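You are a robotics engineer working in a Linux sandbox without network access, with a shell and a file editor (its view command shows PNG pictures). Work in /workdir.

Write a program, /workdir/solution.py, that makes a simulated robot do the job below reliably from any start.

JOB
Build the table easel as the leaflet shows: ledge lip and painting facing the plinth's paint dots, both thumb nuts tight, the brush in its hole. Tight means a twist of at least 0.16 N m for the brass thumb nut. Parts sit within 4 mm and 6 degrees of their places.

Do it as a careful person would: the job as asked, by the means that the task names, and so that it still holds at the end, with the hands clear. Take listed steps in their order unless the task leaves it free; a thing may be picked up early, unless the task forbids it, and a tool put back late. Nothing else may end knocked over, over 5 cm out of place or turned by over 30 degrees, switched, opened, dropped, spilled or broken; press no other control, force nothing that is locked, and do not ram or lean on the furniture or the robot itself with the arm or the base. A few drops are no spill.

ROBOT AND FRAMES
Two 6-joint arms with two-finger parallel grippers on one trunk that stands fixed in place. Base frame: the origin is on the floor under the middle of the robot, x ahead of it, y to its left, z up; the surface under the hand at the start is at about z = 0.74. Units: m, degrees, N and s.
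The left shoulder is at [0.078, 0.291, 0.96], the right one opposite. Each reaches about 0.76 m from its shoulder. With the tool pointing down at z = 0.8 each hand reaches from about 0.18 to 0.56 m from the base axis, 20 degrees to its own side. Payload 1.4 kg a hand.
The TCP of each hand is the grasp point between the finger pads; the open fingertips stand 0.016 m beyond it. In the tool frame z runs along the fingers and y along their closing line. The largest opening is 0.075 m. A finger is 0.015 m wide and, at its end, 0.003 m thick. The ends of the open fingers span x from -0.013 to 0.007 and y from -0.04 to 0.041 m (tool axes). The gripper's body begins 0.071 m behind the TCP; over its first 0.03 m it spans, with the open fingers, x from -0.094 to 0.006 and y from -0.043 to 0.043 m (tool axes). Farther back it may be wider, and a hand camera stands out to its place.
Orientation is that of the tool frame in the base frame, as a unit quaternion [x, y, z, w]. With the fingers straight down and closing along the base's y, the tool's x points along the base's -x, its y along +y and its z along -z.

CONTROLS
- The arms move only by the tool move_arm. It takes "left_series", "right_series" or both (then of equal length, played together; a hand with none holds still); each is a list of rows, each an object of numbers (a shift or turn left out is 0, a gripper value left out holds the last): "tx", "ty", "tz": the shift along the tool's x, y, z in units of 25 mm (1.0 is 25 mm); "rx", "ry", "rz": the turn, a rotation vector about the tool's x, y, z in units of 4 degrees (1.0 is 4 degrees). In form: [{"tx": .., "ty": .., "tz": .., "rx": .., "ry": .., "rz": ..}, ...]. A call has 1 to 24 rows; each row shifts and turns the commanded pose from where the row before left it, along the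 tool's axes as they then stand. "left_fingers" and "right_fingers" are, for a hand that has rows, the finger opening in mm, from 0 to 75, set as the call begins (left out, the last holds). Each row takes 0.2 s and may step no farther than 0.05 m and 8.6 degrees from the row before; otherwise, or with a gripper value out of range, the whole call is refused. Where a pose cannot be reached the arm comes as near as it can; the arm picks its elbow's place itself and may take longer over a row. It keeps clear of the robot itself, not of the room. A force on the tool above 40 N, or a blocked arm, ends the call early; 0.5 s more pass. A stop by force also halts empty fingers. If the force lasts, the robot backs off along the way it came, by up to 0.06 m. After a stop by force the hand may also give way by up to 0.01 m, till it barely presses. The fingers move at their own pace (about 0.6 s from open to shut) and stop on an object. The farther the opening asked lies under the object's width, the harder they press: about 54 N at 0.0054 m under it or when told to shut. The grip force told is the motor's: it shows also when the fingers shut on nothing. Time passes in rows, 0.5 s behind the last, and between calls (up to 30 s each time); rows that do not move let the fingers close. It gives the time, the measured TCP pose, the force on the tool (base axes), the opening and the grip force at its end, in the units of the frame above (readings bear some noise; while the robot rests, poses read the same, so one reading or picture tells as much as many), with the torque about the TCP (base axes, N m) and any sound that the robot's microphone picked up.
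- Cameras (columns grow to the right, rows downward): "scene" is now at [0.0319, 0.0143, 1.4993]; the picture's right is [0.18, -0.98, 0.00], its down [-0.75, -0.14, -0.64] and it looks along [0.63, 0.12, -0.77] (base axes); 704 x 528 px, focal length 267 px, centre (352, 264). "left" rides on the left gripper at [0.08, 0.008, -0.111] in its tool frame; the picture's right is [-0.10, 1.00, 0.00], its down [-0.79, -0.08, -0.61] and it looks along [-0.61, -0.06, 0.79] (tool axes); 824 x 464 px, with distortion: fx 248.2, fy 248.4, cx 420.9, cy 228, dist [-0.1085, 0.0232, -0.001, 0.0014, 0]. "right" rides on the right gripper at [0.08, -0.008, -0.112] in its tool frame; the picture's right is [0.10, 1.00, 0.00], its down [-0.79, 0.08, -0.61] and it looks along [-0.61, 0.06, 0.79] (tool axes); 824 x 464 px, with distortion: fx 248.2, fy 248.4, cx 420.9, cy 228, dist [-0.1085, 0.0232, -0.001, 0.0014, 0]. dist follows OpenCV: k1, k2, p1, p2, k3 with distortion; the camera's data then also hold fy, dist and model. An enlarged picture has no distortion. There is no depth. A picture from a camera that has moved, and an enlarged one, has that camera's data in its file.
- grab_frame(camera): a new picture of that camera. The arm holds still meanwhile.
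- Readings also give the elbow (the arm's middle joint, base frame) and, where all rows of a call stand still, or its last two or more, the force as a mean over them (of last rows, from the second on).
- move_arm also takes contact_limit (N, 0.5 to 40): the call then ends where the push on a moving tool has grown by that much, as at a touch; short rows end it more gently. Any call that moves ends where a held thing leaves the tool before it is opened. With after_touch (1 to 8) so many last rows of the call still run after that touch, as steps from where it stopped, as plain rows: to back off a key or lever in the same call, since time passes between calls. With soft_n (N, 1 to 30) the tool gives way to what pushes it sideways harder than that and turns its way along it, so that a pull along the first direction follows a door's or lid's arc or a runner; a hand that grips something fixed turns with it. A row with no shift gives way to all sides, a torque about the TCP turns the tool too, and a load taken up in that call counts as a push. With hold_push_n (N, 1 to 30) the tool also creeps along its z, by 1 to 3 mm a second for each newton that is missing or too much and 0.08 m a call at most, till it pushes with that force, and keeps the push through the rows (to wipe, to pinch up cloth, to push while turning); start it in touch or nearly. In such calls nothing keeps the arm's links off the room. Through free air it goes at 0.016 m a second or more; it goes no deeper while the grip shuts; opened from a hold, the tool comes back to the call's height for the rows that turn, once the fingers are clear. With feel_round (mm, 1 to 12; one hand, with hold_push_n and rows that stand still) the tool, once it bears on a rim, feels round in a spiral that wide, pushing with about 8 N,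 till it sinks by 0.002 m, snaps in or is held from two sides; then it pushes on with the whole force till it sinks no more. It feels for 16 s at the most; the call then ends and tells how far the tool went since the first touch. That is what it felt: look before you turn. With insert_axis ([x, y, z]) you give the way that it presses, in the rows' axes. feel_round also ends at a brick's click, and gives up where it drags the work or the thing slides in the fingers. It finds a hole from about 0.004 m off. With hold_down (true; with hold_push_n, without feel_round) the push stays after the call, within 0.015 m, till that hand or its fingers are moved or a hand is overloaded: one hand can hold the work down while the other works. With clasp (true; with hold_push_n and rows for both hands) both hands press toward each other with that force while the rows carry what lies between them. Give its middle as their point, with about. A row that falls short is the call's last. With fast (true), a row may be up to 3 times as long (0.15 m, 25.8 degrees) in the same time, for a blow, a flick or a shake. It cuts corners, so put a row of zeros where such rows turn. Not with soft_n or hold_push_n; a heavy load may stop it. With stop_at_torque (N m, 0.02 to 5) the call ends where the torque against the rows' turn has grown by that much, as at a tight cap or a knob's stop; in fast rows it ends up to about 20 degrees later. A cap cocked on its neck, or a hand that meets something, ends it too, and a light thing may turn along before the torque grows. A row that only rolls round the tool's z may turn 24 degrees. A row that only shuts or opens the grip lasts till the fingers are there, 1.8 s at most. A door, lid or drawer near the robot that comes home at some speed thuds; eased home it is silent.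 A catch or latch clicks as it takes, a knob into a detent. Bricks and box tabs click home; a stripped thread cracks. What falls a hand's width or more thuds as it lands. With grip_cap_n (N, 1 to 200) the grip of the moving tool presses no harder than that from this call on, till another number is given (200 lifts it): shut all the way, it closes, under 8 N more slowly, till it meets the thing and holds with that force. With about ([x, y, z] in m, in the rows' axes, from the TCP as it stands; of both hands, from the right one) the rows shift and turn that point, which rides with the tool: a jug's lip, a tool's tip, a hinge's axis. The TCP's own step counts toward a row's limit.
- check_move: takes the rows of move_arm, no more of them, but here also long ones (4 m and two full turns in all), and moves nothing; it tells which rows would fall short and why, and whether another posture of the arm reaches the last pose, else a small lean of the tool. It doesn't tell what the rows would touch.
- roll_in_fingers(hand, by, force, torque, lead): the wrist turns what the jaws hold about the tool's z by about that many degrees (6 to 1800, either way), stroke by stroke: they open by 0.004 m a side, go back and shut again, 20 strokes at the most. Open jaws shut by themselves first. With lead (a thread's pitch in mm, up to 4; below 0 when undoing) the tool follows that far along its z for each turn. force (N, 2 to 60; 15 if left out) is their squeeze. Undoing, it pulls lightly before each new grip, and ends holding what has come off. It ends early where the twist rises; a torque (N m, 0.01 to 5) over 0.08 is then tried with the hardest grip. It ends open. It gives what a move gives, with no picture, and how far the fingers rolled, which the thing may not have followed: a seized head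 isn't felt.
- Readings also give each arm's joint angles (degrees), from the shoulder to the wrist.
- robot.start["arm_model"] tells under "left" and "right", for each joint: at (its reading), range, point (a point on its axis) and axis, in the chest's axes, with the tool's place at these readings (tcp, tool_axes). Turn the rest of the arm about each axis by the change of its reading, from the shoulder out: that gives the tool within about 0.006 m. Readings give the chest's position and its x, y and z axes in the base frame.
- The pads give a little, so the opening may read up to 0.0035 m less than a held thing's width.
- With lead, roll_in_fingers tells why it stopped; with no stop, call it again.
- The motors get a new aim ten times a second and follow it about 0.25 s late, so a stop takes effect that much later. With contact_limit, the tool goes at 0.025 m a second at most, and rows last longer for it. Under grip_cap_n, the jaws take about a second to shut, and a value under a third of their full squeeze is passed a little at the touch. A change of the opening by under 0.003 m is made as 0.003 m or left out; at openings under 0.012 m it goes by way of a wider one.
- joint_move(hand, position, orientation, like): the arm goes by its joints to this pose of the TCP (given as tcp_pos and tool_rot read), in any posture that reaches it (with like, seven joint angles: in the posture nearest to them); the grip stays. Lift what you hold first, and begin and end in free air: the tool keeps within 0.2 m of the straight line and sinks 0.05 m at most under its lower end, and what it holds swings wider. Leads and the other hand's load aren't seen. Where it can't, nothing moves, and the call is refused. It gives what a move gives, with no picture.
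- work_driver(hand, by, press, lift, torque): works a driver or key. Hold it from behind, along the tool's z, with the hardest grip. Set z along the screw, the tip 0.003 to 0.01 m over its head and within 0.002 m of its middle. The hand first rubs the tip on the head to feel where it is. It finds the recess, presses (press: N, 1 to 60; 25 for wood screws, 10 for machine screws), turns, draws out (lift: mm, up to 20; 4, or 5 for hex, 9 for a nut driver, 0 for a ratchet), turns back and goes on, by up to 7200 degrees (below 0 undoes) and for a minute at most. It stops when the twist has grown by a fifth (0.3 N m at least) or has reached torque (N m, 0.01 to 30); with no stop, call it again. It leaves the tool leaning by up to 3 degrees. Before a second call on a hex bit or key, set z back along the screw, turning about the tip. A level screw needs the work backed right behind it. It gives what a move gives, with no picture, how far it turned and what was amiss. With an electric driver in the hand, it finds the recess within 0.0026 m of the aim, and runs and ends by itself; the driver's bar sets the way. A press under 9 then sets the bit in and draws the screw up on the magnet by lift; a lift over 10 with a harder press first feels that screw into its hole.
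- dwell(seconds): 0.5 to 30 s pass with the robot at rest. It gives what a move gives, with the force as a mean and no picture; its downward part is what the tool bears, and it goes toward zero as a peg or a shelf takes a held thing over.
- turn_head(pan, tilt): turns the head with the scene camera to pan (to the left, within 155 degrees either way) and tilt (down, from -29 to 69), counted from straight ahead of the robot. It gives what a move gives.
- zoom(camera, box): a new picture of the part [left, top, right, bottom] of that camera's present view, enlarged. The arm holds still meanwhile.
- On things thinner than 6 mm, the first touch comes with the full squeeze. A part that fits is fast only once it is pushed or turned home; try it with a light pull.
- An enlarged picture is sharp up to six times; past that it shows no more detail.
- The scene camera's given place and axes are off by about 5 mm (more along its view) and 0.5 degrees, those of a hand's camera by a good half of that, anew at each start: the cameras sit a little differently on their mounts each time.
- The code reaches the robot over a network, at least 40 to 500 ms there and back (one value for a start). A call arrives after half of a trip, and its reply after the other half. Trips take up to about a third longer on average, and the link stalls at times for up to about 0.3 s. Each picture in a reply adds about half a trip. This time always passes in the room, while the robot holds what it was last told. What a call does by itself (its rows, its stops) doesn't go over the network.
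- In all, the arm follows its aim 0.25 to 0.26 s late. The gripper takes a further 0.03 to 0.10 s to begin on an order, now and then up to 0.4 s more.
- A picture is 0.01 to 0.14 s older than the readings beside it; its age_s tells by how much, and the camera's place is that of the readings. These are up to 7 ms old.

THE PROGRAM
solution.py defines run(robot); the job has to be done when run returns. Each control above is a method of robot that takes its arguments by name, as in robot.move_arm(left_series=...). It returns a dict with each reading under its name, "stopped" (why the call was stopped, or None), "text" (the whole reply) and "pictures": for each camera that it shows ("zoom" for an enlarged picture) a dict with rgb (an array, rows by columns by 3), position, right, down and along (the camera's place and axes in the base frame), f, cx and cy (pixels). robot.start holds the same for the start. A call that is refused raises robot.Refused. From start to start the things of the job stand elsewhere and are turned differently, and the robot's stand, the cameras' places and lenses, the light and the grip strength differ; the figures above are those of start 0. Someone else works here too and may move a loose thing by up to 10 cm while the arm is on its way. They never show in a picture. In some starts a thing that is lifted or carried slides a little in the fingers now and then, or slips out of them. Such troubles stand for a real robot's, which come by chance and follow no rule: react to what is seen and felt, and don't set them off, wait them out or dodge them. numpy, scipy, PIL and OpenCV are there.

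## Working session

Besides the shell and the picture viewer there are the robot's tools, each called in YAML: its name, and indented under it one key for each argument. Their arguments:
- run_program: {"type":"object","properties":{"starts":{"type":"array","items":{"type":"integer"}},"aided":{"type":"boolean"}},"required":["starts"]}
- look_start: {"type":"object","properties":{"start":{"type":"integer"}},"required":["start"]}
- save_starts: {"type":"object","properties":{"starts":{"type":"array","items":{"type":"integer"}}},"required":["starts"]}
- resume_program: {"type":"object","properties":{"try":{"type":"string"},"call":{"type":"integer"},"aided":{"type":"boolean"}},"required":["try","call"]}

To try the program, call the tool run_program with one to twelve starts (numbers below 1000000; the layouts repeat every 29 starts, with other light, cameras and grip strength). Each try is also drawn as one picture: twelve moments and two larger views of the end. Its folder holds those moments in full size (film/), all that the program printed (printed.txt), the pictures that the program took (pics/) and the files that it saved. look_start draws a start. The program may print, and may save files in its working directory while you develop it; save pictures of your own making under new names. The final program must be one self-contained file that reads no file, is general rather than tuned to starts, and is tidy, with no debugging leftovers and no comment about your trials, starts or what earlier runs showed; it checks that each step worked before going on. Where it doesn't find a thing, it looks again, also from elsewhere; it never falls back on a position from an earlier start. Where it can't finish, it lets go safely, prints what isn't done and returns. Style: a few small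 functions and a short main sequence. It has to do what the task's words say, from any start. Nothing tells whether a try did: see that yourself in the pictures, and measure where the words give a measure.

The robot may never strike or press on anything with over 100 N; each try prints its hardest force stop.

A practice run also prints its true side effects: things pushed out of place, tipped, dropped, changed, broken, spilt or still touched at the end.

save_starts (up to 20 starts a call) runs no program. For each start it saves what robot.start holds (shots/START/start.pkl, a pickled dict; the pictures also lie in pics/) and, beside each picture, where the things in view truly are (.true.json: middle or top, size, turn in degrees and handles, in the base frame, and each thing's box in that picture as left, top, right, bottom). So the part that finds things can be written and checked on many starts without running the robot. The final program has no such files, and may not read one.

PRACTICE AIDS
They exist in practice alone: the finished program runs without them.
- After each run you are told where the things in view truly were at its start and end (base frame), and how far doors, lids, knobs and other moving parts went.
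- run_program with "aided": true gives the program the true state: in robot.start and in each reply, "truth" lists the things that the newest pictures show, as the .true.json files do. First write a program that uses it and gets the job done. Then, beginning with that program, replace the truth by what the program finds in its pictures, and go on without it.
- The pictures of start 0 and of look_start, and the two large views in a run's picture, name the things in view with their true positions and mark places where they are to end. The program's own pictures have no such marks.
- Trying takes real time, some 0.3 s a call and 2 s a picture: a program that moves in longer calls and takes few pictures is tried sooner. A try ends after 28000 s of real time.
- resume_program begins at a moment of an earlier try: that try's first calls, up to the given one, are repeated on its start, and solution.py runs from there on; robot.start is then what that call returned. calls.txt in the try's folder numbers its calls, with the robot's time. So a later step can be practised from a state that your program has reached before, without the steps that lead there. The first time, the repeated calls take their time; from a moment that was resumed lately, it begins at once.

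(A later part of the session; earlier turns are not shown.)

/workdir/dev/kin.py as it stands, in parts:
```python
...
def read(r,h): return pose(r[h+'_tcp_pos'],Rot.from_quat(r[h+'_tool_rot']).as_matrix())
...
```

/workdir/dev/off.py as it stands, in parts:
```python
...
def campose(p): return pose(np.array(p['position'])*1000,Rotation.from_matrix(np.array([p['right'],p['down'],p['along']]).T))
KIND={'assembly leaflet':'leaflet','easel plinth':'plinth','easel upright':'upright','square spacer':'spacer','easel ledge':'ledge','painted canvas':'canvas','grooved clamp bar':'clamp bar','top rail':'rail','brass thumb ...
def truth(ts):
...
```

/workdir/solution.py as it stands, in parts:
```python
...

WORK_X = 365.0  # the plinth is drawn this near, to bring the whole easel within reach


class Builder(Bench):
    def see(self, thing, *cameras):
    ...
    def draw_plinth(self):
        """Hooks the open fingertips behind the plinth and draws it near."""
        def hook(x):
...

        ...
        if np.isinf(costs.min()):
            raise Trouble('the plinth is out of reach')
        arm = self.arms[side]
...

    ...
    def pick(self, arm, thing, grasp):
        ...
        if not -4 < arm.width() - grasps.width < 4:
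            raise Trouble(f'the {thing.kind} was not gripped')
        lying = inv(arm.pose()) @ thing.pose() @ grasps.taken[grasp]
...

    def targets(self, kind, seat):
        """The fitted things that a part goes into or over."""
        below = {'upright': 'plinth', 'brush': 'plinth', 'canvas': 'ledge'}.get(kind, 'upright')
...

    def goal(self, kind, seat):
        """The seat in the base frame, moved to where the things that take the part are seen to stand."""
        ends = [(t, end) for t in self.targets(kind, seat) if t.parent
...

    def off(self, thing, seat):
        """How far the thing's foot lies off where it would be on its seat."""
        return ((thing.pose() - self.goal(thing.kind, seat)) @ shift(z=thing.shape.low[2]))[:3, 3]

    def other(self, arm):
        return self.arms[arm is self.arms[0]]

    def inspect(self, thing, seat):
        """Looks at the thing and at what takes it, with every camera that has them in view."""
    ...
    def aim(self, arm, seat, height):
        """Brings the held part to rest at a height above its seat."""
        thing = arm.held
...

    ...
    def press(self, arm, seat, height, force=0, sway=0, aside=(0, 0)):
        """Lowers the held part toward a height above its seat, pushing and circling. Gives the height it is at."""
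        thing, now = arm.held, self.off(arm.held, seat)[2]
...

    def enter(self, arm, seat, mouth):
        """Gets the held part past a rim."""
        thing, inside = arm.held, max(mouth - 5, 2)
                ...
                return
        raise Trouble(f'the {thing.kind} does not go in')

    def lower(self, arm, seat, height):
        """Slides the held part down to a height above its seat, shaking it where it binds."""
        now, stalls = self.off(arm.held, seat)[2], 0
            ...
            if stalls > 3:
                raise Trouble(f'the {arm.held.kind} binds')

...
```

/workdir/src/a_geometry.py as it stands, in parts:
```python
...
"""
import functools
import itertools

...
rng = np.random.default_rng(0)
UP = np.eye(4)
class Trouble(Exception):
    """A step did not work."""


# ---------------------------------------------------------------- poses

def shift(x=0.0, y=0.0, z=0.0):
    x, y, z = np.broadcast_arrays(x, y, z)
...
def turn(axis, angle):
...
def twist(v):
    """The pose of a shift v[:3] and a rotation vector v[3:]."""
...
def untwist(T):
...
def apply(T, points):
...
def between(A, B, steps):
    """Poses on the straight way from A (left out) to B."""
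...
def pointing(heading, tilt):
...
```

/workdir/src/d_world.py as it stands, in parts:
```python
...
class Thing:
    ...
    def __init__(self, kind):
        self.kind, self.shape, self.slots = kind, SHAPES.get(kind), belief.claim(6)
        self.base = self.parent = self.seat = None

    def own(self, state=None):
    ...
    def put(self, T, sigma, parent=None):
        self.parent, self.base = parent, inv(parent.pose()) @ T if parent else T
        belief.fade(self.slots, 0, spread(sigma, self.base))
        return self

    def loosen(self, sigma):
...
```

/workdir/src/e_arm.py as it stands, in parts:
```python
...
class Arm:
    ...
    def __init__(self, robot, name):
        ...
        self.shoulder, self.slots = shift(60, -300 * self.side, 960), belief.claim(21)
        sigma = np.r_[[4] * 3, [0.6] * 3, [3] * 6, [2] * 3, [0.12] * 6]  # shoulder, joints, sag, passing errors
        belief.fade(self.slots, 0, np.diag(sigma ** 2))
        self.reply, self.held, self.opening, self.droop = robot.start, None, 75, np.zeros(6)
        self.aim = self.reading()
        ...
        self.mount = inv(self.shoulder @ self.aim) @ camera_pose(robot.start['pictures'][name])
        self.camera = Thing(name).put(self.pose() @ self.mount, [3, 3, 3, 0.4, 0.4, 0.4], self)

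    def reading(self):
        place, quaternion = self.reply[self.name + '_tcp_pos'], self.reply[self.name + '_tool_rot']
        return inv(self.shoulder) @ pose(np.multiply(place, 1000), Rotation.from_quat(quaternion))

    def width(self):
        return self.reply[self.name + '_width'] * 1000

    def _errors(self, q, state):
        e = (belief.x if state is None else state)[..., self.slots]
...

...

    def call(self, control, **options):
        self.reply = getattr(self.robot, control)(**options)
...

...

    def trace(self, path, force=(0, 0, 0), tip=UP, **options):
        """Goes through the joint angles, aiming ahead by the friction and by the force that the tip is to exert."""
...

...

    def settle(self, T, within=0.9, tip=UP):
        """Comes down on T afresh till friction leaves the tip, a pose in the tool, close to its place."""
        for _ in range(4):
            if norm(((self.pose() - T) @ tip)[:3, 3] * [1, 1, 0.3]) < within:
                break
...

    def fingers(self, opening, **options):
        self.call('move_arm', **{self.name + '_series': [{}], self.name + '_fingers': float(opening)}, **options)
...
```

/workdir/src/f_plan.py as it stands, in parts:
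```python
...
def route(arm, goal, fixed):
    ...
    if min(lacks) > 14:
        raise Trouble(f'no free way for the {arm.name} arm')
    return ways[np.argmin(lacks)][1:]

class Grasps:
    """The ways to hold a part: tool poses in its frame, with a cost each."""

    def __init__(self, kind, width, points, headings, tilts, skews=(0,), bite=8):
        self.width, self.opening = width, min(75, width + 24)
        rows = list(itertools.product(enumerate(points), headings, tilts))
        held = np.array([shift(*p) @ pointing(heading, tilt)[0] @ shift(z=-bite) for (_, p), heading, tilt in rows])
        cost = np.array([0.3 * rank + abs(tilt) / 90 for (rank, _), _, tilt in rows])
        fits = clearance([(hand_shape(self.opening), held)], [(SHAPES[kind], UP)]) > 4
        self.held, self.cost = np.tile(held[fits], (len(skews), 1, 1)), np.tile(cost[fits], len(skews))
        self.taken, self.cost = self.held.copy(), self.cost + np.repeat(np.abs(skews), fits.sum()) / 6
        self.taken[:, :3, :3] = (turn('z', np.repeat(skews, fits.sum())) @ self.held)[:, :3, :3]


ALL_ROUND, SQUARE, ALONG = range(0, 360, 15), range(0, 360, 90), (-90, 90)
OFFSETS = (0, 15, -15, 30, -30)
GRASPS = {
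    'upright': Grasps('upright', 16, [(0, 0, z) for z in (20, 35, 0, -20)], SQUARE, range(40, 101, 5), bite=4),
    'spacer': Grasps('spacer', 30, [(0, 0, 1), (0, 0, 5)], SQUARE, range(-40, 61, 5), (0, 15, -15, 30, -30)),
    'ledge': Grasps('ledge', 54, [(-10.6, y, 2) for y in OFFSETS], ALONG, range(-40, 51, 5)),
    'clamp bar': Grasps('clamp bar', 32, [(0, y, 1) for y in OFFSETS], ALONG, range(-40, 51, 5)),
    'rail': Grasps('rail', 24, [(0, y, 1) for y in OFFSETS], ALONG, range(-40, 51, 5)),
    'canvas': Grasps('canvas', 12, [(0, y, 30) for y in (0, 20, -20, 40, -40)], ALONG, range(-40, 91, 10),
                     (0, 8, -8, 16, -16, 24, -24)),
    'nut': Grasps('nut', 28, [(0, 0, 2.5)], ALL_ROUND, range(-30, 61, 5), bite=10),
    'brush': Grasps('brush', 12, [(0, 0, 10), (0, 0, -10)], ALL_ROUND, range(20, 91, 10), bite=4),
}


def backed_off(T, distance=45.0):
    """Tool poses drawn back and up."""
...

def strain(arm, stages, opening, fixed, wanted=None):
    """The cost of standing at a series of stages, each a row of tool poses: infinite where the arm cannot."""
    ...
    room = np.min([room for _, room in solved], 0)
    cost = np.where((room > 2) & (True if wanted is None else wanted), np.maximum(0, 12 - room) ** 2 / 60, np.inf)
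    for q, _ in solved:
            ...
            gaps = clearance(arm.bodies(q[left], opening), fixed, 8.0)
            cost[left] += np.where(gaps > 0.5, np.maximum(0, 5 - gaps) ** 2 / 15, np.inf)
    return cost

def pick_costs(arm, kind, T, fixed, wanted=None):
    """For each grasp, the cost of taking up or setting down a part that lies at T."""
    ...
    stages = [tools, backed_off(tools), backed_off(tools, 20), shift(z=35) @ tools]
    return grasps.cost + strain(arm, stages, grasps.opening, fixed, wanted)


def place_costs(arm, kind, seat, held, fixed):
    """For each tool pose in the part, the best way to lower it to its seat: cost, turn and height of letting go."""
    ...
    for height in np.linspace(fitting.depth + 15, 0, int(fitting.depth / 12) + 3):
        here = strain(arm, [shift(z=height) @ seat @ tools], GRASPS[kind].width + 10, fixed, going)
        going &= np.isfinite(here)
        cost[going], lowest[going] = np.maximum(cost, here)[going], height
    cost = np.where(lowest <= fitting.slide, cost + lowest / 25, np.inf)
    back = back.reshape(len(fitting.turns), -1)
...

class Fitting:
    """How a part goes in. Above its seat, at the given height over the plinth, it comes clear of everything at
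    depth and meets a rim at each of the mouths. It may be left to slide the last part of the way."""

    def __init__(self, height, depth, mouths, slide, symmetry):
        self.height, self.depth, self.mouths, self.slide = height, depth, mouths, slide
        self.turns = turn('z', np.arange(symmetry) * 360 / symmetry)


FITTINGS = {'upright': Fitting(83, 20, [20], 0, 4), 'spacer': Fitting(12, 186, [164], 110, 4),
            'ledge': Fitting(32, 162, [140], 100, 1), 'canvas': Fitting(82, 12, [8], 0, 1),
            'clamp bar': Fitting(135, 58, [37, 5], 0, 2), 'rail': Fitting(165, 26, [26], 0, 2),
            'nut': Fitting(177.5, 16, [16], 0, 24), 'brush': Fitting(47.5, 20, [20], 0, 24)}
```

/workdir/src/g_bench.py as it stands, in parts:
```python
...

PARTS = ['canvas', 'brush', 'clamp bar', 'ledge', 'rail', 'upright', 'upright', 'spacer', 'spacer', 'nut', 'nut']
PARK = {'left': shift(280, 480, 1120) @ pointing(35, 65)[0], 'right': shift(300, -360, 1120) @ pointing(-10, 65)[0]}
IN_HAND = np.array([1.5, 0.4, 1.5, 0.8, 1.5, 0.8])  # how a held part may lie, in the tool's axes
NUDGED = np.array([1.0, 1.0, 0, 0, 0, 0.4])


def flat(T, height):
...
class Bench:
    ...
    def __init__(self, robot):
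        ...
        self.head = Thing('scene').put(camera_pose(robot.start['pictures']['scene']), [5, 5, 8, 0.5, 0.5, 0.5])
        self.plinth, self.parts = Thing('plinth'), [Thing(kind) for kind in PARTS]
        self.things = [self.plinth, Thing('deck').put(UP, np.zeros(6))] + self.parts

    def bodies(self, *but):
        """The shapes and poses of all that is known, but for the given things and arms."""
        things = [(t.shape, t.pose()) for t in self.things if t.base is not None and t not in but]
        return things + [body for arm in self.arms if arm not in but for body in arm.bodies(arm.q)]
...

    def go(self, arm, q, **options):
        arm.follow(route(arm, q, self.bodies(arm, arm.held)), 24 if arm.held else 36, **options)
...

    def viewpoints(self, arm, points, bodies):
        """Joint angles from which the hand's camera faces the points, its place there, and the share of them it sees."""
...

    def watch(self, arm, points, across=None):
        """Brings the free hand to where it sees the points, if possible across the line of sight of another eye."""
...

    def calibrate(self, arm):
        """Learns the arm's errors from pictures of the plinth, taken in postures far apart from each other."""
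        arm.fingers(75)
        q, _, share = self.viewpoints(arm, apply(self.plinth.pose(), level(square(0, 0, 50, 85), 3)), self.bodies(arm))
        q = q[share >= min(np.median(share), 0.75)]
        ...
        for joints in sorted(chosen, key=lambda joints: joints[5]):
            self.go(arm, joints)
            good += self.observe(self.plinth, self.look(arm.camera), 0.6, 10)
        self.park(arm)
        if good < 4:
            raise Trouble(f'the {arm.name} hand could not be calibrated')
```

```bash
cd /workdir; python3 - <<'E'
import re
def sub(f,a,b,n=1):
    s=open(f).read(); assert a in s,(f,a); open(f,'w').write(s.replace(a,b,n))
# ---- world
sub('src/d_world.py','''        self.base = self.parent = self.seat = None
''','''        self.base, self.parent, self.seat, self.known = shift(450, 100, TABLE), None, None, False
''')
sub('src/d_world.py','''        self.parent, self.base = parent, inv(parent.pose()) @ T if parent else T
        belief.fade(self.slots, 0, spread(sigma, self.base))
        return self
''','''        self.parent, self.base, self.known = parent, inv(parent.pose()) @ T if parent else T, True
        belief.fade(self.slots, 0, spread(sigma, self.base))
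        return self

    def lose(self):
        self.put(self.pose(), np.zeros(6))
        self.known, self.seat = False, None
''')
# ---- arm
sub('src/e_arm.py','''        sigma = np.r_[[4] * 3, [0.6] * 3, [3] * 6, [2] * 3, [0.12] * 6]  # shoulder, joints, sag, passing errors
        belief.fade(self.slots, 0, np.diag(sigma ** 2))
''','')
sub('src/e_arm.py','''        self.camera = Thing(name).put(self.pose() @ self.mount, [3, 3, 3, 0.4, 0.4, 0.4], self)
''','''        self.camera = Thing(name)
        self.forget()

    def forget(self):
        sigma = np.r_[[4] * 3, [0.6] * 3, [3] * 6, [2] * 3, [0.12] * 6]  # shoulder, joints, sag, passing errors
        belief.fade(self.slots, 0, np.diag(sigma ** 2))
        self.camera.put(self.pose() @ self.mount, [3, 3, 3, 0.4, 0.4, 0.4], self)
''')
sub('src/e_arm.py','''    def _errors(''','''    def torque(self):
        """The twist about the vertical with which the tool is held back when it turns clockwise."""
        return self.reply[self.name + '_moment'][2]

    def _errors(''')
s=open('src/e_arm.py').read()
a=s.index('    def call(self');b=s.index('    def trace(')
s=s[:a]+'''    def call(self, aim, rows, **options):
        self.reply = self.robot.move_arm(**{self.name + '_series': rows}, **options)
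        self.note(np.array(self.reply[self.name + '_joint angles'])[[0, 1, 3, 4, 5, 6]])
        stop = self.reply['stopped'] or next((key for key in self.reply if 'out of reach' in key), None)
        self.aim = self.reading() if stop else aim
        if stop and 'torque grew' not in stop:
            raise Trouble(f'the {self.name} arm {stop}')

    def send(self, path, **options):
        """Aims the joints at each entry of path in turn."""
        aims = [self.aim]
        for aim in frames(self.side, np.array(path) + self.droop)[-1]:
            move = untwist(inv(aims[-1]) @ aim)
            aims.extend(between(aims[-1], aim, int(max(norm(move[:3]) / 48, norm(move[3:]) / 8.3)) + 1))
        for part in np.array_split(aims[1:], (len(aims) + 22) // 24):
            steps = untwist(inv(np.concatenate([self.aim[None], part[:-1]])) @ part) / ([25] * 3 + [4] * 3)
            rows = [dict(zip(('tx', 'ty', 'tz', 'rx', 'ry', 'rz'), step)) for step in steps.tolist()]
            self.call(part[-1], rows, **options)
            if self.reply['stopped']:
                break

'''+s[b:]
a=s.index('    def fingers(')
s=s[:a]+'''    def relax(self):
        """Stops pushing on whatever the tool touches."""
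        self.trace(self.q[None])

    def fingers(self, opening, force=200.0):
        self.call(self.aim, [{}], grip_cap_n=force, **{self.name + '_fingers': float(opening)})
        self.opening = max(opening, self.width())

    def grips(self, width):
        return abs(self.width() - width) < 4


'''
open('src/e_arm.py','w').write(s)
# ---- plan
s=open('src/f_plan.py').read()
a=s.index('class Grasps:');b=s.index('def backed_off')
s=s[:a]+'''class Grasps:
    """The ways to hold a part: tool poses in its frame, with a cost each. Fingers that are set askew turn the part."""

    def __init__(self, kind, width, points, headings, tilts, skews=(0,), shies=(8,)):
        self.width, self.opening = width, min(75, width + 24)
        rows = list(itertools.product(enumerate(points), headings, tilts, shies))
        held = np.array([shift(*p) @ pointing(heading, tilt)[0] @ shift(z=-shy) for (_, p), heading, tilt, shy in rows])
        cost = np.array([0.3 * rank + abs(tilt) / 90 + (shy - shies[0]) / 3 for (rank, _), _, tilt, shy in rows])
        fits = clearance([(hand_shape(self.opening), held)], [(SHAPES[kind], UP)]) > 4
        self.held, self.skew = np.tile(held[fits], (len(skews), 1, 1)), np.repeat(skews, fits.sum())
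        self.taken, self.cost = self.held.copy(), np.tile(cost[fits], len(skews)) + abs(self.skew) / 6
        self.taken[:, :3, :3] = (turn('z', self.skew) @ self.held)[:, :3, :3]


ALL_ROUND, SQUARE, ALONG = range(0, 360, 15), range(0, 360, 90), (-90, 90)
OFFSETS = (0, 15, -15, 30, -30)
GRASPS = {
    'upright': Grasps('upright', 16, [(0, 0, z) for z in (20, 35, 0, -20)], SQUARE, range(40, 101, 5), shies=(4, 11)),
    'spacer': Grasps('spacer', 30, [(0, 0, 1), (0, 0, 5)], SQUARE, range(-40, 61, 5), (0, 15, -15, 30, -30)),
    'ledge': Grasps('ledge', 54, [(-10.6, y, 2) for y in OFFSETS], ALONG, range(-40, 51, 5)),
    'clamp bar': Grasps('clamp bar', 32, [(0, y, 1) for y in OFFSETS], ALONG, range(-40, 51, 5), shies=(8, 11)),
    'rail': Grasps('rail', 24, [(0, y, 1) for y in OFFSETS], ALONG, range(-40, 51, 5), shies=(8, 12.5)),
    'canvas': Grasps('canvas', 12, [(0, y, 30) for y in (0, 20, -20, 40, -40)], ALONG, range(-40, 91, 10),
                     (0, 8, -8, 16, -16, 24, -24)),
    'nut': Grasps('nut', 28, [(0, 0, 2.5)], ALL_ROUND, range(-30, 61, 5), shies=(10,)),
    'brush': Grasps('brush', 12, [(0, 0, 10), (0, 0, -10)], ALL_ROUND, range(20, 91, 10), shies=(4,)),
}


'''+s[b:]
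s=s.replace("cost + lowest / 25, np.inf)","cost + lowest / 25 + 3 * (lowest > 78), np.inf)")
a=s.index('class Fitting:')
s=s[:a]+'''class Fitting:
    """How a part goes in, at places and a height on the plinth. Above its seat it comes clear of everything at
    depth, and meets a rim at each of the mouths. It may be left to slide the last part of the way."""

    def __init__(self, places, height, depth, mouths, slide, symmetry):
        self.seats, self.depth, self.mouths, self.slide = [shift(*p, height) for p in places], depth, mouths, slide
        self.turns = turn('z', np.arange(symmetry) * 360 / symmetry)


POSTS, MIDDLE = [(POST_X, POST_Y), (POST_X, -POST_Y)], [(POST_X, 0)]
FITTINGS = {'upright': Fitting(POSTS, 83, 20, [20], 0, 4), 'spacer': Fitting(POSTS, 12, 186, [164], 110, 4),
            'ledge': Fitting(MIDDLE, 32, 162, [140], 100, 1), 'canvas': Fitting(MIDDLE, 82, 12, [8], 0, 1),
            'clamp bar': Fitting(MIDDLE, 135, 58, [37, 5], 0, 2), 'rail': Fitting(MIDDLE, 165, 26, [26], 0, 2),
            'nut': Fitting(POSTS, 185, 9, [9], 0, 24), 'brush': Fitting([BRUSH_HOLE], 47.5, 20, [20], 0, 24)}


'''
open('src/f_plan.py','w').write(s)
# ---- bench
s=open('src/g_bench.py').read()
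s=s.replace("if t.base is not None and t not in but]","if t.known and t not in but]")
s=s.replace('''IN_HAND = np.array([1.5, 0.4, 1.5, 0.8, 1.5, 0.8])  # how a held part may lie, in the tool's axes
''','')
a=s.index('    def go(self');b=s.index('    def viewpoints')
s=s[:a]+'''    def see(self, thing, camera):
        return self.observe(thing, self.look(camera, thing))

    def go(self, arm, q):
        arm.follow(route(arm, q, self.bodies(arm, arm.held)), 24 if arm.held else 36)

    def park(self, *arms):
        for arm in arms:
            q = arm.solve(PARK[arm.name])[0]
            if abs(q - arm.q).max() > 8:
                self.go(arm, q)

    def tiles(self):
        return [self.look(self.head, points=box((170, 790), (y - 240, y + 240), [TABLE + 20]))
                for y in (-340, -80, 180, 460)]

    def find(self, things, views):
        for thing in things:
            search(thing, views, WHOLE_TABLE, 620, self.screens(thing), 0.6)

    def lookouts(self, last):
        """Ever more pictures, each with the middle and reach of what it shows: near the last place first."""
        for arm in self.arms:
            if norm(arm.pose()[:3, 3] - last) < 130 and not arm.held:
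                yield [self.look(arm.camera)], last, 130
        self.park(*self.arms)
        yield [self.look(self.head, points=box((-150, 150), (-150, 150), [0]) + [*last[:2], TABLE + 20])], last, 170
        yield self.tiles(), WHOLE_TABLE, 620
        regions = box((360, 600), self.plinth.pose()[1, 3] + np.array([-440, -220, 0, 220, 440]), [TABLE + 18])
        for middle in sorted(regions, key=lambda middle: norm(middle - last)):
            arm = self.arms[int(middle[1] < 0)]
            self.park(self.other(arm))
            if not arm.held and self.watch(arm, middle + box(*[np.linspace(-110, 110, 5)] * 2, [0]), steep=0.95):
                yield [self.look(arm.camera)], middle, 200

    def locate(self, thing):
        """Looks for a thing that is not where it was thought to be."""
        for views, middle, reach in self.lookouts(thing.pose()[:3, 3]):
            if search(thing, views, middle, reach, self.screens(thing), 0.64) > 0.64:
                return thing
        raise Trouble(f'the {thing.kind} was not found')

    def mind_plinth(self):
        """Checks where the plinth stands, since it is loose on the table."""
        self.plinth.loosen(NUDGED)
        if not self.see(self.plinth, self.head):
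            self.park(*self.arms)
            self.plinth.loosen(6 * NUDGED)
            if not self.see(self.plinth, self.head):
                self.locate(self.plinth)

    def survey(self):
        """Finds the plinth, the parts and what else stands on the table."""
        self.park(*self.arms)
        views = self.tiles()
        self.find([self.plinth], views)
        if not self.plinth.known:
            self.locate(self.plinth)
        self.plinth.put(flat(self.plinth.pose(), TABLE + 26), [20, 20, 0, 0, 0, 3])
        self.see(self.plinth, self.head)
        self.things.append(self.room.put(flat(self.plinth.pose(), TABLE), np.zeros(6)))
        self.find(self.parts[:7], views)
        whole, (canvas, brush) = self.look(self.head), self.parts[:2]
        for kind, anchor, sigma in (('bar board', canvas, (4, 4, 2)), ('upright board', brush, (4, 4, 5)),
                                    ('leaflet', self.plinth, (25, 40, 8))):
            if anchor.known:
                T = flat(anchor.pose(), TABLE) @ shift(295 * (kind == 'leaflet'))
                T[:3, :3] = (anchor if anchor is canvas else self.plinth).pose()[:3, :3]
                self.things.append(Thing(kind).put(flat(T, TABLE), [*sigma[:2], 0, 0, 0, sigma[2]]))
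                self.observe(self.things[-1], whole, 0.45, 4)
        self.find(self.parts[7:], views)

'''+s[b:]
a=s.index('    def watch(self');b=s.index('    def calibrate')
s=s[:a]+'''    def watch(self, arm, points, across=None, coming=(), steep=0.6):
        """Brings the free hand to where it sees the points, if possible across the line of sight of another eye.
        It keeps away from bodies that are still coming."""
        q, eyes, share = self.viewpoints(arm, points, self.bodies(arm) + list(coming))
        rays = eyes - points.mean(0)
        far = norm(rays, axis=1)
        costs = -3 * share + far / 500 + abs(q - arm.q).max(1) / 300 + abs(rays[:, 2] / far - steep)
        if across is not None:
            other = across - points.mean(0)
            costs += 1.5 * (rays @ other / far / norm(other)) ** 2
        for joints in q[np.argsort(costs)[:4]]:
            with contextlib.suppress(NoWay):
                self.go(arm, joints)
                return True
        return False

'''+s[b:]
s=s.replace('''        arm.fingers(75)
        q, _, share''','''        self.mind_plinth()
        arm.forget()
        arm.fingers(75)
        q, _, share''')
s=s.replace('''            self.go(arm, joints)
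            good += self.observe(self.plinth, self.look(arm.camera), 0.6, 10)
        self.park(arm)
        if good < 4:''','''            with contextlib.suppress(NoWay):
                self.go(arm, joints)
                good += self.observe(self.plinth, self.look(arm.camera), 0.6, 10)
        self.park(arm)
        if good < 4 or not self.see(self.plinth, self.head):''')
s=s.replace('''        self.plinth, self.parts = Thing('plinth'), [Thing(kind) for kind in PARTS]
''','''        self.plinth, self.room, self.parts = Thing('plinth'), Thing('room'), [Thing(kind) for kind in PARTS]
''')
s=s.replace('''    def bodies(self, *but):''','''    def other(self, arm):
        return self.arms[arm is self.arms[0]]

    def bodies(self, *but):''')
s=s.replace("NUDGED = np.array([1.0, 1.0, 0, 0, 0, 0.4])\n","NUDGED = np.array([1.0, 1.0, 0, 0, 0, 0.4])\nWHOLE_TABLE = (480, 50)\n")
open('src/g_bench.py','w').write(s)
sub('src/f_plan.py',"raise Trouble(f'no free way","raise NoWay(f'no free way")
sub('src/a_geometry.py','''    """A step did not work."""
''','''    """A step did not work."""


class NoWay(Trouble):
    """A place cannot be reached without a collision."""
''')
sub('src/a_geometry.py','import functools\n','import contextlib\nimport functools\n')
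E
cat > src/h_skills.py <<'E'
# ---------------------------------------------------------------- taking up and setting down

IN_HAND = np.array([1.5, 0.4, 1.5, 0.8, 1.5, 0.8])  # how a part may lie when it is gripped, in the tool's axes
SLID = np.array([5, 0.3, 5, 0.6, 7, 0.6])  # and how it may slide in the fingers later
TABLE_FRONT = -235.0  # from where the plinth first stood


class Handler(Bench):
    def choose(self, thing, seat=None, T=None):
        """The cost, arm and grasp that are best for taking the thing from where it lies, or from T, to a seat."""
        plans, fixed = [], self.bodies(thing, *self.arms)
        for arm in self.arms:
            costs = pick_costs(arm, thing.kind, thing.pose() if T is None else T, fixed)
            usable = np.flatnonzero(np.isfinite(costs))
            if seat is not None and len(usable):
                held = GRASPS[thing.kind].held[usable]
                costs[usable] += place_costs(arm, thing.kind, self.plinth.pose() @ seat, held, fixed)[0]
            plans.append((costs.min(), arm, costs.argmin()))
        return min(plans, key=lambda plan: plan[0])

    def pick(self, thing, seat=None):
        """Takes the thing up, if possible in a way that suits the seat. Gives the arm that holds it."""
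        cost, arm, grasp = self.choose(thing, seat)
        if np.isinf(cost):
            cost, arm, grasp = self.choose(thing)
        if np.isinf(cost):
            thing.lose()
            raise Trouble(f'the {thing.kind} is out of reach')
        grasps = GRASPS[thing.kind]
        self.park(self.other(arm))
        arm.fingers(grasps.opening)
        self.go(arm, arm.joints(backed_off(thing.pose() @ grasps.taken[grasp])))
        thing.loosen(2 * NUDGED)
        for distance in (20, 0):
            if not self.see(thing, arm.camera):
                thing.lose()
                self.locate(thing)
                raise Trouble(f'the {thing.kind} was not where it had been')
            tool = backed_off(thing.pose() @ grasps.taken[grasp], distance)
            arm.line(tool, 8)
        arm.settle(tool, 2, [1, 1, 1])
        arm.fingers(0, 10.0 if grasps.skew[grasp] else 200.0)
        if not -4 < arm.width() - grasps.width < 4 + abs(grasps.skew[grasp]) / 2:
            arm.fingers(grasps.opening)
            thing.loosen(10 * NUDGED)
            raise Trouble(f'the {thing.kind} was not gripped')
        lying = inv(arm.pose()) @ thing.pose() @ grasps.taken[grasp]
        arm.held = thing.put(arm.pose() @ shift(lying[0, 3], 0, lying[2, 3]) @ inv(grasps.held[grasp]), IN_HAND, arm)
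        arm.line(shift(z=35) @ arm.pose(), 6)
        if grasps.skew[grasp]:
            arm.fingers(0)
        self.check_grip(arm)
        return arm

    def holds(self, arm):
        return arm.held is not None and arm.grips(GRASPS[arm.held.kind].width)

    def check_grip(self, arm):
        """Looks at how the part lies in the fingers, and feels whether it is still there."""
        if not self.holds(arm):
            raise Trouble(f'the {arm.held.kind} slipped out of the fingers')
        view = self.look(arm.camera, arm.held)
        for size in (0.2, 1, 2):
            arm.held.loosen(size * SLID)
            if self.observe(arm.held, view):
                break

    def release(self, arm):
        thing = arm.held
        arm.relax()
        arm.fingers(GRASPS[thing.kind].width + 14)
        arm.held = None
        return thing.put(thing.pose(), [2, 2, 2, 1, 1, 3])

    def withdraw(self, arm):
        """Draws the empty hand back by the freest way."""
        T = arm.pose()
        ways = np.array([backed_off(T, 50), T @ shift(z=-50), shift(z=50) @ T])
        stages = [T @ twist(part * untwist(inv(T) @ ways)) for part in (0.4, 0.7, 1)]
        solved = [arm.solve(stage) for stage in stages]
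        merit = sum(clearance(arm.bodies(q), self.bodies(arm), 6.0) + np.minimum(room, 0) * 3 for q, room in solved)
        q, room = arm.solve(between(T, ways[merit.argmax()], 8))
        if room[0] > -2:
            arm.follow(q[np.cumprod(room > -2, dtype=bool)], 8)

    def free_spots(self, thing, fixed):
        """Poses in which the thing would lie on the table or on a board, with room around it."""
        way = RESTS[thing.kind][0][0]
        low, high = np.sort(apply(way, thing.shape.corners), 0)[[0, -1]]
        room = Shape(12).solid(box((low[0] - 22, high[0] + 22), (low[1] - 22, high[1] + 22), (3, 60)))
        x, y, angle = rng.uniform([200, -450, 0], [600, 650, 360], (1500, 3)).T
        spots = shift(x, y, TABLE + rng.choice([0, 8], len(x))) @ turn('z', angle)
        below = apply(spots, box((low[0] - 8, high[0] + 8), (low[1] - 8, high[1] + 8), [-3]))
        borne = np.any([(shape.distance(apply(inv(T), below)) < 0).all(1) for shape, T in fixed], 0)
        spots = spots[borne & (below[..., 0].min(1) > self.room.pose()[0, 3] + TABLE_FRONT + 15)]
        return spots[clearance([(room, spots)], fixed, 2.0) > 0] @ shift(z=-low[2]) @ way

    def set_down(self, arm, seat=None, keep_free=()):
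        """Lays the held part on a free spot, if possible one from which it can be taken to its seat."""
        thing, fixed = arm.held, self.bodies(arm.held, *self.arms)
        spots = self.free_spots(thing, fixed + list(keep_free))
        tools = spots @ inv(thing.own())
        costs = strain(arm, [tools, backed_off(tools), shift(z=35) @ tools], GRASPS[thing.kind].width + 14, fixed)
        costs += norm(spots[:, :2, 3] - [WORK_X, self.plinth.pose()[1, 3]], axis=1) / 100
        spots = spots[np.argsort(costs)[:min(25, np.isfinite(costs).sum())]]
        if not len(spots):
            raise Trouble(f'there is no room to set the {thing.kind} down')
        spot = next((T for T in spots if seat is None or np.isfinite(self.choose(thing, seat, T)[0])), spots[0])
        self.park(self.other(arm))
        self.go(arm, arm.joints(shift(z=35) @ spot @ inv(thing.own())))
        self.check_grip(arm)
        arm.line(shift(z=-4) @ spot @ inv(thing.own()), 4)
        self.release(arm).put(shift(*thing.pose()[:2, 3] - spot[:2, 3]) @ spot, [2, 2, 2, 1, 1, 3])
        self.withdraw(arm)

    def recover(self):
        """Frees the hands after a step that did not work."""
        for arm in self.arms:
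            if self.holds(arm):
                self.set_down(arm)
            elif arm.held:
                self.release(arm).lose()
            elif arm.opening < 35 and arm.reply[arm.name + '_grip_force'] > 3:
                arm.fingers(arm.opening + 14)
            if clearance(arm.bodies(arm.q[None]), self.bodies(arm))[0] < 12:
                self.withdraw(arm)


E
cat > src/i_fit.py <<'E'
# ---------------------------------------------------------------- fitting a part

class Fitter(Handler):
    def targets(self, kind, seat):
        """The fitted things that a part goes into or over."""
        below = {'upright': 'plinth', 'brush': 'plinth', 'canvas': 'ledge'}.get(kind, 'upright')
        return [t for t in self.things if t.kind == below
                and (t is self.plinth or t.seat is not None and abs(t.seat[1, 3] - seat[1, 3]) < 100)]

    def goal(self, kind, seat):
        """The seat in the base frame, moved to where the things that take the part are seen to stand."""
        ends = [(t, end) for t in self.targets(kind, seat) if t.parent
                for end in ([[0, POST_Y, 8], [0, -POST_Y, 8]] if t.kind == 'ledge' else [[0, 0, 92]])]
        if ends:
            meant, found = np.array([apply(np.array([t.seat, t.own()]), np.array([end]))[:, 0] for t, end in ends]).swapaxes(0, 1)
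            span = found[0] - found[-1]
            seat = shift(*(found - meant).mean(0)[:2]) @ seat @ turn('z', -np.degrees(np.arctan(span[0] / (span[1] or 1))))
        return self.plinth.pose() @ seat

    def off(self, thing, seat):
        """How far the thing's foot lies off where it would be on its seat."""
        return ((thing.pose() - self.goal(thing.kind, seat)) @ shift(z=thing.shape.low[2]))[:3, 3]

    def inspect(self, thing, seat):
        """Looks at the thing and at what takes it, with every camera that has it in view. Counts the sightings."""
        foot = apply(thing.pose(), thing.shape.points[thing.shape.points[:, 2] < thing.shape.low[2] + 50])
        around, views = np.vstack([foot + [0, 0, -25], foot + [30, 30, 0], foot - [30, 30, 0]]), []
        for camera in [arm.camera for arm in sorted(self.arms, key=lambda arm: arm.held is None)] + [self.head]:
            lens, T = self.lenses[camera.kind], inv(camera.pose()) @ thing.pose()
            if sight_test(lens, camera, thing.shape, self.screens(thing))(T, thing.shape.points).mean() > 0.15:
                whole = [apply(thing.pose(), thing.shape.points)] * (thing.parent is camera.parent)
                views.append(self.look(camera, points=np.vstack([around] + whole)))
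        for target in self.targets(thing.kind, seat):
            target.loosen(0.3 * NUDGED if target is self.plinth else WAGGLE)
            for view in views:
                self.observe(target, view)
        if thing.seat is not None:
            return sum([self.observe(thing, view) for view in views])
        for size in (0.06, 1):
            thing.loosen(size * SLID)
            sightings = sum([self.observe(thing, view) for view in views])
            if sightings >= min(len(views), 2):
                break
        return sightings

    def aim(self, arm, seat, height):
        """Brings the held part to rest at a height above its seat."""
        thing = arm.held
        tool = shift(z=height) @ self.goal(thing.kind, seat) @ inv(thing.own())
        if norm((tool - arm.pose())[:3, 3]) > 5:
            arm.line(tool, 8)
        arm.settle(tool, tip=thing.own() @ shift(z=thing.shape.low[2]))

    def carry(self, arm, seat, lowest):
        """Brings the held part over its seat, and the other hand's camera beside it."""
        thing, fitting = arm.held, FITTINGS[arm.held.kind]
        above, low = (shift(z=z) @ self.goal(thing.kind, seat) @ inv(thing.own()) for z in (fitting.depth + 15, lowest))
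        self.go(arm, arm.joints(above))
        self.check_grip(arm)
        foot = apply(thing.pose(), some(thing.shape.points[thing.shape.points[:, 2] < thing.shape.low[2] + 3], 8))
        self.watch(self.other(arm), np.vstack([foot - [0, 0, 5], foot - [0, 0, 12]]), arm.camera.pose()[:3, 3],
                   arm.bodies(arm.joints(low)) * (fitting.depth > 40))

    def press(self, arm, seat, height, force=0, sway=0):
        """Lowers the held part toward a height above its seat, pushing and circling. Gives the height it is at."""
        thing, now = arm.held, self.off(arm.held, seat)[2]
        part = np.linspace(0, 1, 13 if sway else int(abs(now - height) / 3) + 3)[1:]
        x, y = sway * abs(np.sin(np.pi * part)) ** 0.5 * [np.cos(4 * np.pi * part), np.sin(4 * np.pi * part)]
        poses = shift(x, y, now + part * (height - now)) @ self.goal(thing.kind, seat)
        arm.trace(arm.joints(poses @ inv(thing.own())), (0, 0, -force), thing.own() @ shift(z=thing.shape.low[2]))
        return self.off(thing, seat)[2]

    def enter(self, arm, seat, mouth):
        """Gets the held part past a rim."""
        thing, inside = arm.held, max(mouth - 5, 2.5)
        for attempt in range(6):
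            for _ in range(3):
                self.aim(arm, seat, mouth + 4)
                self.inspect(thing, seat)
                if norm(self.off(thing, seat)[:2]) < 1:
                    break
            if self.press(arm, seat, mouth - 8) > inside:
                self.press(arm, seat, mouth - 8, 1, 2.5 + attempt / 2)
            self.inspect(thing, seat)
            if self.off(thing, seat)[2] < inside:
                return
        raise Trouble(f'the {thing.kind} does not go in')

    def lower(self, arm, seat, height):
        """Slides the held part down to a height above its seat, shaking it where it binds."""
        now, stalls = self.off(arm.held, seat)[2], 0
        while now > height + 2 + stalls:
            aim = max(now - (8 if stalls else 15), height - 2)
            before, now = now, self.press(arm, seat, aim, 2 * stalls, 2 * (stalls > 0))
            stalls = stalls + 1 if now > before - 4 else 0
            if stalls > 3:
                raise Trouble(f'the {arm.held.kind} binds')

    def confirm(self, arm, thing):
        """Makes sure that the thing is on its seat."""
        for again in range(3):
            if again:
                self.park(self.other(arm))
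                self.watch(arm, apply(thing.pose(), some(thing.shape.points, 16)))
                thing.loosen([1, 1, 1, 1, 1, 1])
            if self.inspect(thing, thing.seat):
                return
        thing.lose()
        raise Trouble(f'the {thing.kind} is not on its seat')

    def insert(self, arm, seat):
        """Puts the held part on its seat; where the grasp does not allow that, sets it down for a new one."""
        thing, fitting = arm.held, FITTINGS[arm.held.kind]
        cost, turned, lowest = (values[0] for values in place_costs(
            arm, thing.kind, self.plinth.pose() @ seat, inv(thing.own())[None], self.bodies(thing, *self.arms), -2))
        if np.isinf(cost):
            return self.set_down(arm, seat)
        seat = seat @ turned
        self.carry(arm, seat, lowest)
        self.inspect(thing, seat)
        try:
            for mouth in fitting.mouths:
                if mouth < fitting.mouths[0]:
                    self.lower(arm, seat, mouth + 4)
                self.enter(arm, seat, mouth)
            self.lower(arm, seat, lowest)
        except Trouble:
            if self.holds(arm):
                arm.line(shift(z=fitting.depth + 12 - self.off(thing, seat)[2]) @ arm.pose(), 5)
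                raise
        self.release(arm).put(self.goal(thing.kind, seat), [0.5, 0.5, 1, 0.7, 0.7, 1], self.plinth).seat = seat
        self.withdraw(arm)
        self.confirm(arm, thing)


E
cat > src/j_job.py <<'E'
# ---------------------------------------------------------------- the steps of the job

TIGHT = 0.3  # N m beyond the friction of a free nut
NUT_HEIGHT = 178.0


class Builder(Fitter):
    def clear_lane(self):
        """Moves parts away that lie where the plinth is to be drawn."""
        T = self.plinth.pose()
        lane = shift(np.linspace(WORK_X - T[0, 3] - 12, 0, 4)) @ T
        hook = T @ shift(45)
        for thing in [t for t in self.parts if t.known and t.seat is None]:
            ahead = (inv(T) @ thing.pose())[0, 3] < 60
            blocking = clearance([(self.plinth.shape, lane if ahead else hook[None])], [(thing.shape, thing.pose())])
            if blocking.min() < 2 and (ahead or abs(thing.pose()[1, 3] - T[1, 3]) < 70):
                self.set_down(self.pick(thing), keep_free=[(self.plinth.shape, P) for P in [*lane, hook]])

    def draw_plinth(self):
        """Hooks the open fingertips behind the plinth and draws it near."""
        def hook(x):
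            edge = shift(x, self.plinth.pose()[1, 3], TABLE + 26) @ shift(70)
            return edge @ pointing(0, tilts) @ shift(-7, 0, 16 / np.cos(np.radians(tilts)) - 16)

        self.mind_plinth()
        if self.plinth.pose()[0, 3] < WORK_X + 18:
            return
        self.clear_lane()
        tilts = np.arange(5.0, 55, 5)
        start, end = hook(self.plinth.pose()[0, 3] + 12), hook(WORK_X)
        fixed = self.bodies(self.plinth, *self.arms)
        costs = np.array([strain(arm, [shift(z=45) @ start, start, end], 75, fixed) + tilts / 15 for arm in self.arms])
        side, best = np.unravel_index(costs.argmin(), costs.shape)
        if np.isinf(costs.min()):
            raise Trouble('the plinth is out of reach')
        arm = self.arms[side]
        self.park(self.other(arm))
        arm.fingers(75)
        self.go(arm, arm.joints(shift(z=45) @ start[best]))
        if not self.see(self.plinth, arm.camera):
            raise Trouble('the plinth was not where it had been')
        arm.line(hook(self.plinth.pose()[0, 3] + 12)[best], 8)
        before = arm.pose()
        arm.trace(arm.joints(between(before, end[best], 20)), np.outer(np.minimum(np.arange(20) / 4, 1), [-8, 0, -5]))
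        self.plinth.put(shift(arm.pose()[0, 3] - before[0, 3] + 12) @ self.plinth.pose(), [8, 8, 0, 0, 0, 5])
        arm.line(shift(15) @ arm.pose())
        arm.line(shift(z=45) @ arm.pose())
        self.see(self.plinth, arm.camera)
        self.park(arm)
        self.mind_plinth()
        if self.plinth.pose()[0, 3] > WORK_X + 18:
            raise Trouble('the plinth did not come near enough')

    def next_part(self, kind):
        """The part and the seat to go on with, paired so that the other seat can be served too."""
        parts = [t for t in self.parts if t.kind == kind]
        loose = [t if t.known else self.locate(t) for t in parts if t.seat is None]
        seats = [seat for seat in FITTINGS[kind].seats
                 if not any(t.seat is not None and abs(t.seat[1, 3] - seat[1, 3]) < 1 for t in parts)]
        if len(loose) == 1:
            return loose[0], seats[0]
        costs = np.array([[min(self.choose(t, seat)[0], 30) for seat in seats] for t in loose])
        pairs = [(0, 0), (1, 1)] if np.trace(costs) < np.trace(costs[::-1]) else [(0, 1), (1, 0)]
        part, seat = min(pairs, key=lambda pair: costs[pair])
        return loose[part], seats[seat]

    def fit(self, kind, count=1):
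        """Fits parts of this kind till so many are on their seats."""
        for _ in range(4):
            if sum(t.kind == kind and t.seat is not None for t in self.parts) >= count:
                return
            thing, seat = self.next_part(kind)
            arm = self.pick(thing, seat)
            self.mind_plinth()
            self.insert(arm, seat)
        raise Trouble(f'no grasp brings the {kind} to its seat')

    def plan_strokes(self, centre):
        """The arm, the tilt and the widest run of falling headings at which a hand can turn a nut."""
        plans, headings = [], np.arange(270, -271, -7.5)
        for arm, tilt in itertools.product(self.arms, (13, 18, 8)):
            tools = centre @ pointing(headings, tilt) @ shift(z=-11)
            usable = np.isfinite(strain(arm, [shift(z=-7) @ tools, shift(z=12) @ tools], 42, [])).tolist()
            runs = [list(run) for ok, run in itertools.groupby(range(len(headings)), usable.__getitem__) if ok]
            if runs:
                run = max(runs, key=len)
                run = run[max(0, len(run) - 23) // 2:][:23]
                plans.append((len(run) - abs(tilt - 13) / 2, arm, tilt, headings[run]))
        if not plans or max(plan[0] for plan in plans) < 4:
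            raise Trouble('the nut is out of reach')
        return max(plans, key=lambda plan: plan[0])[1:]

    def stroke(self, arm, grip, headings, readings):
        """Turns the gripped nut, by small steps once it resists. Notes the torques, and tells whether it is tight."""
        heading = headings[0]
        while heading > headings[-1] + 1:
            free = np.median(readings)
            if min(readings[-2:]) > free + TIGHT:
                return True
            aim = headings[-1] if max(readings[-2:]) < free + 0.09 else heading - 3
            path = np.linspace(heading, aim, int((heading - aim) / 7.6) + 3)[1:]
            arm.trace(arm.joints(grip(path)), (0, 0, -1), **{'stop_at_torque': 0.15} if heading - aim > 3 else {})
            stopped = arm.reply['stopped']
            heading = path[abs(arm.joints(grip(path)) - arm.q).max(1).argmin()] if stopped else aim
            readings.append(free + 0.15 if stopped else arm.torque())
        return False

    def tighten(self, nut):
        """Screws the nut down, half a turn at a time, till it is tight."""
        def grip(heading):
            return shift(z=sunk) @ centre @ pointing(heading, tilt) @ shift(z=-11)

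        self.mind_plinth()
        centre, sunk = shift(*nut.pose()[:3, 3]) @ shift(z=2.5), 0
        arm, tilt, headings = self.plan_strokes(centre)
        self.park(self.other(arm))
        arm.fingers(44)
        self.go(arm, arm.joints(shift(z=12) @ grip(headings[0])[0]))
        self.see(nut, arm.camera)
        centre = shift(*(nut.pose() + self.plinth.pose() @ nut.seat)[:2, 3] / 2, centre[2, 3])
        arm.line(grip(headings[0])[0], 4)
        readings, tight, floor = [0.06] * 40, False, self.plinth.pose()[2, 3] + NUT_HEIGHT + 2.5 - centre[2, 3]
        for _ in range(int(3600 / np.ptp(headings))):
            arm.settle(grip(headings[0])[0], 2.5, [1, 1, 1])
            arm.fingers(0)
            if not arm.grips(GRASPS['nut'].width):
                raise Trouble('the nut was not gripped')
            tight = self.stroke(arm, grip, headings, readings)
            arm.relax()
            arm.fingers(44)
            if tight:
                break
            sunk = max(sunk - np.ptp(headings) / 360, min(floor, 0))
            arm.trace(arm.joints(grip(headings[::-1])))
        nut.seat = shift(*nut.seat[:2, 3], NUT_HEIGHT)
        nut.put(shift(z=floor - 2.5) @ centre, [2, 2, 1, 1, 1, 0], self.plinth)
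        self.withdraw(arm)
        self.confirm(arm, nut)
        if not tight:
            raise Trouble('the nut does not become tight')

    def fasten(self, count):
        """Puts the next nut on its stud and tightens it."""
        self.fit('nut', count)
        self.tighten(next(t for t in self.parts if t.kind == 'nut' and t.seat is not None and t not in self.fast))
        self.fast = [t for t in self.parts if t.kind == 'nut' and t.seat is not None]

    def attempt(self, step, *arguments, tries=7):
        for again in range(tries):
            try:
                if again:
                    self.recover()
                return step(*arguments)
            except (Trouble, self.robot.Refused) as trouble:
                problem = trouble
        raise Trouble(problem)

    def clear_away(self):
        self.park(*self.arms)


def run(robot):
    job = Builder(robot)
    job.fast = []
    steps = [('finding the parts', job.survey),
             ('calibrating the left arm', job.calibrate, job.arms[0]),
             ('calibrating the right arm', job.calibrate, job.arms[1]),
             ('drawing the plinth near', job.draw_plinth),
             ('first upright', job.fit, 'upright'), ('second upright', job.fit, 'upright', 2),
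             ('first spacer', job.fit, 'spacer'), ('second spacer', job.fit, 'spacer', 2),
             ('ledge', job.fit, 'ledge'), ('canvas', job.fit, 'canvas'),
             ('clamp bar', job.fit, 'clamp bar'), ('top rail', job.fit, 'rail'),
             ('first nut', job.fasten, 1), ('second nut', job.fasten, 2),
             ('brush', job.fit, 'brush'), ('moving the hands away', job.clear_away)]
    for number, (name, *step) in enumerate(steps):
        try:
            job.attempt(*step)
        except Trouble as trouble:
            print(f'Stopped: {trouble}. Not done:', ', '.join(step[0] for step in steps[number:]))
            with contextlib.suppress(Trouble):
                job.attempt(job.recover, tries=2)
                job.attempt(job.clear_away, tries=2)
            return
    print('The easel is built.')
E
python3 - <<'E'
def sub(f,a,b,n=1):
    s=open(f).read(); assert a in s,(f,a); open(f,'w').write(s.replace(a,b,n))
sub('src/e_arm.py','def settle(self, T, within=0.9, tip=UP):','def settle(self, T, within=0.9, weights=(1, 1, 0.3), tip=UP):')
sub('src/e_arm.py','[:3, 3] * [1, 1, 0.3]) < within','[:3, 3] * weights) < within')
sub('src/h_skills.py','TABLE_FRONT = ','WORK_X = 365.0  # the plinth is drawn this near, to bring the whole easel within reach\nTABLE_FRONT = ')
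sub('src/i_fit.py','class Fitter(Handler):','WAGGLE = np.array([0.3, 0.3, 0, 0.2, 0.2, 0.2])  # how a fitted part may move in its play\n\n\nclass Fitter(Handler):')
sub('src/f_plan.py','def strain(arm, stages, opening, fixed, wanted=None):','def strain(arm, stages, opening, fixed, wanted=True, spare=0):')
sub('src/f_plan.py','(room > 2) & (True if wanted is None else wanted)','(room > 2 + spare) & wanted')
sub('src/f_plan.py','np.where(gaps > 0.5,','np.where(gaps > 0.5 + spare,')
sub('src/f_plan.py','def pick_costs(arm, kind, T, fixed, wanted=None):','def pick_costs(arm, kind, T, fixed):')
sub('src/f_plan.py','grasps.opening, fixed, wanted)','grasps.opening, fixed)')
sub('src/f_plan.py','def place_costs(arm, kind, seat, held, fixed):','def place_costs(arm, kind, seat, held, fixed, spare=0):')
sub('src/f_plan.py','fixed, going)','fixed, going, spare)')
E
cat dev/p1.py | head -30; cat runs/009_start0/calls.txt | wc -l
```

```text
from off import *
class R: pass
def layout(s):
    S=pickle.load(open(f'../shots/{s}/start.pkl','rb'));ts=[]
    for f in glob.glob(f'../shots/{s}/pics/*.true.json'):
        d=json.load(open(f));ts+=d if isinstance(d,list) else d['things']
    tr=[]
    for t in truth(ts):
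        if not any(t[0]==u[0] and norm(t[1][:3,3]-u[1][:3,3])<3 for u in tr): tr.append(t)
    W=[[k,T] for k,T,t in tr]
    g=lambda k:[T for a,T in W if a==k]
    if not g('plinth'): W.append(['plinth',shift(425,95,766)])
    for w in W:
        if w[0]=='upright': w[1]=shift(*w[1][:3,3])@turn('z',yaw(g('upright board')[0]) if g('upright board') else 0)@turn('x',90)
    P=g('plinth')[0]
    W+=[['room',shift(P[0,3],P[1,3],740)],['deck',np.eye(4)]]
    if not g('leaflet'): W.append(['leaflet',shift(P[0,3]+310,P[1,3],740)])
    return S,W
STEPS=[('upright',shift(25,85,80),40),('upright',shift(25,-85,80),40),('spacer',shift(25,85,12),190),('spacer',shift(25,-85,12),190),('ledge',shift(25,0,32),166),('canvas',shift(25,0,84),20),('clamp bar',shift(25,0,136),62),('rail',shift(25,0,166),30),('nut',shift(25,85,178.5),20),('nut',shift(25,-85,178.5),20),('brush',shift(-45,-85,44.5),35)]
SYM={'upright':range(0,360,90),'spacer':range(0,360,90),'clamp bar':(0,180),'rail':(0,180),'nut':range(0,360,30),'brush':range(0,360,30)}
if __name__=='__main__':
  X=float(sys.argv[1])
  for s in map(int,sys.argv[2:]):
    S,W=layout(s);belief.__init__();r=R();r.start=S;arms=[Arm(r,h) for h in('left','right')]
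    pl=[w for w in W if w[0]=='plinth'][0];line='%d (%d %d)'%(s,*pl[1][:2,3]);pl[1]=shift(min(X,pl[1][0,3]),pl[1][1,3],766);t0=time.time()
    loose=[w for w in W if w[0] in GRASPS]
    for k,G,above in STEPS:
        c=[w for w in loose if w[0]==k]
        if not c: line+=' | %s -'%k[:3];W.append([k,pl[1]@G]);continue
        w=max(c,key=lambda w:w[1][1,3]-w[1][0,3]*.3);loose=[v for v in loose if v is not w]
86
```

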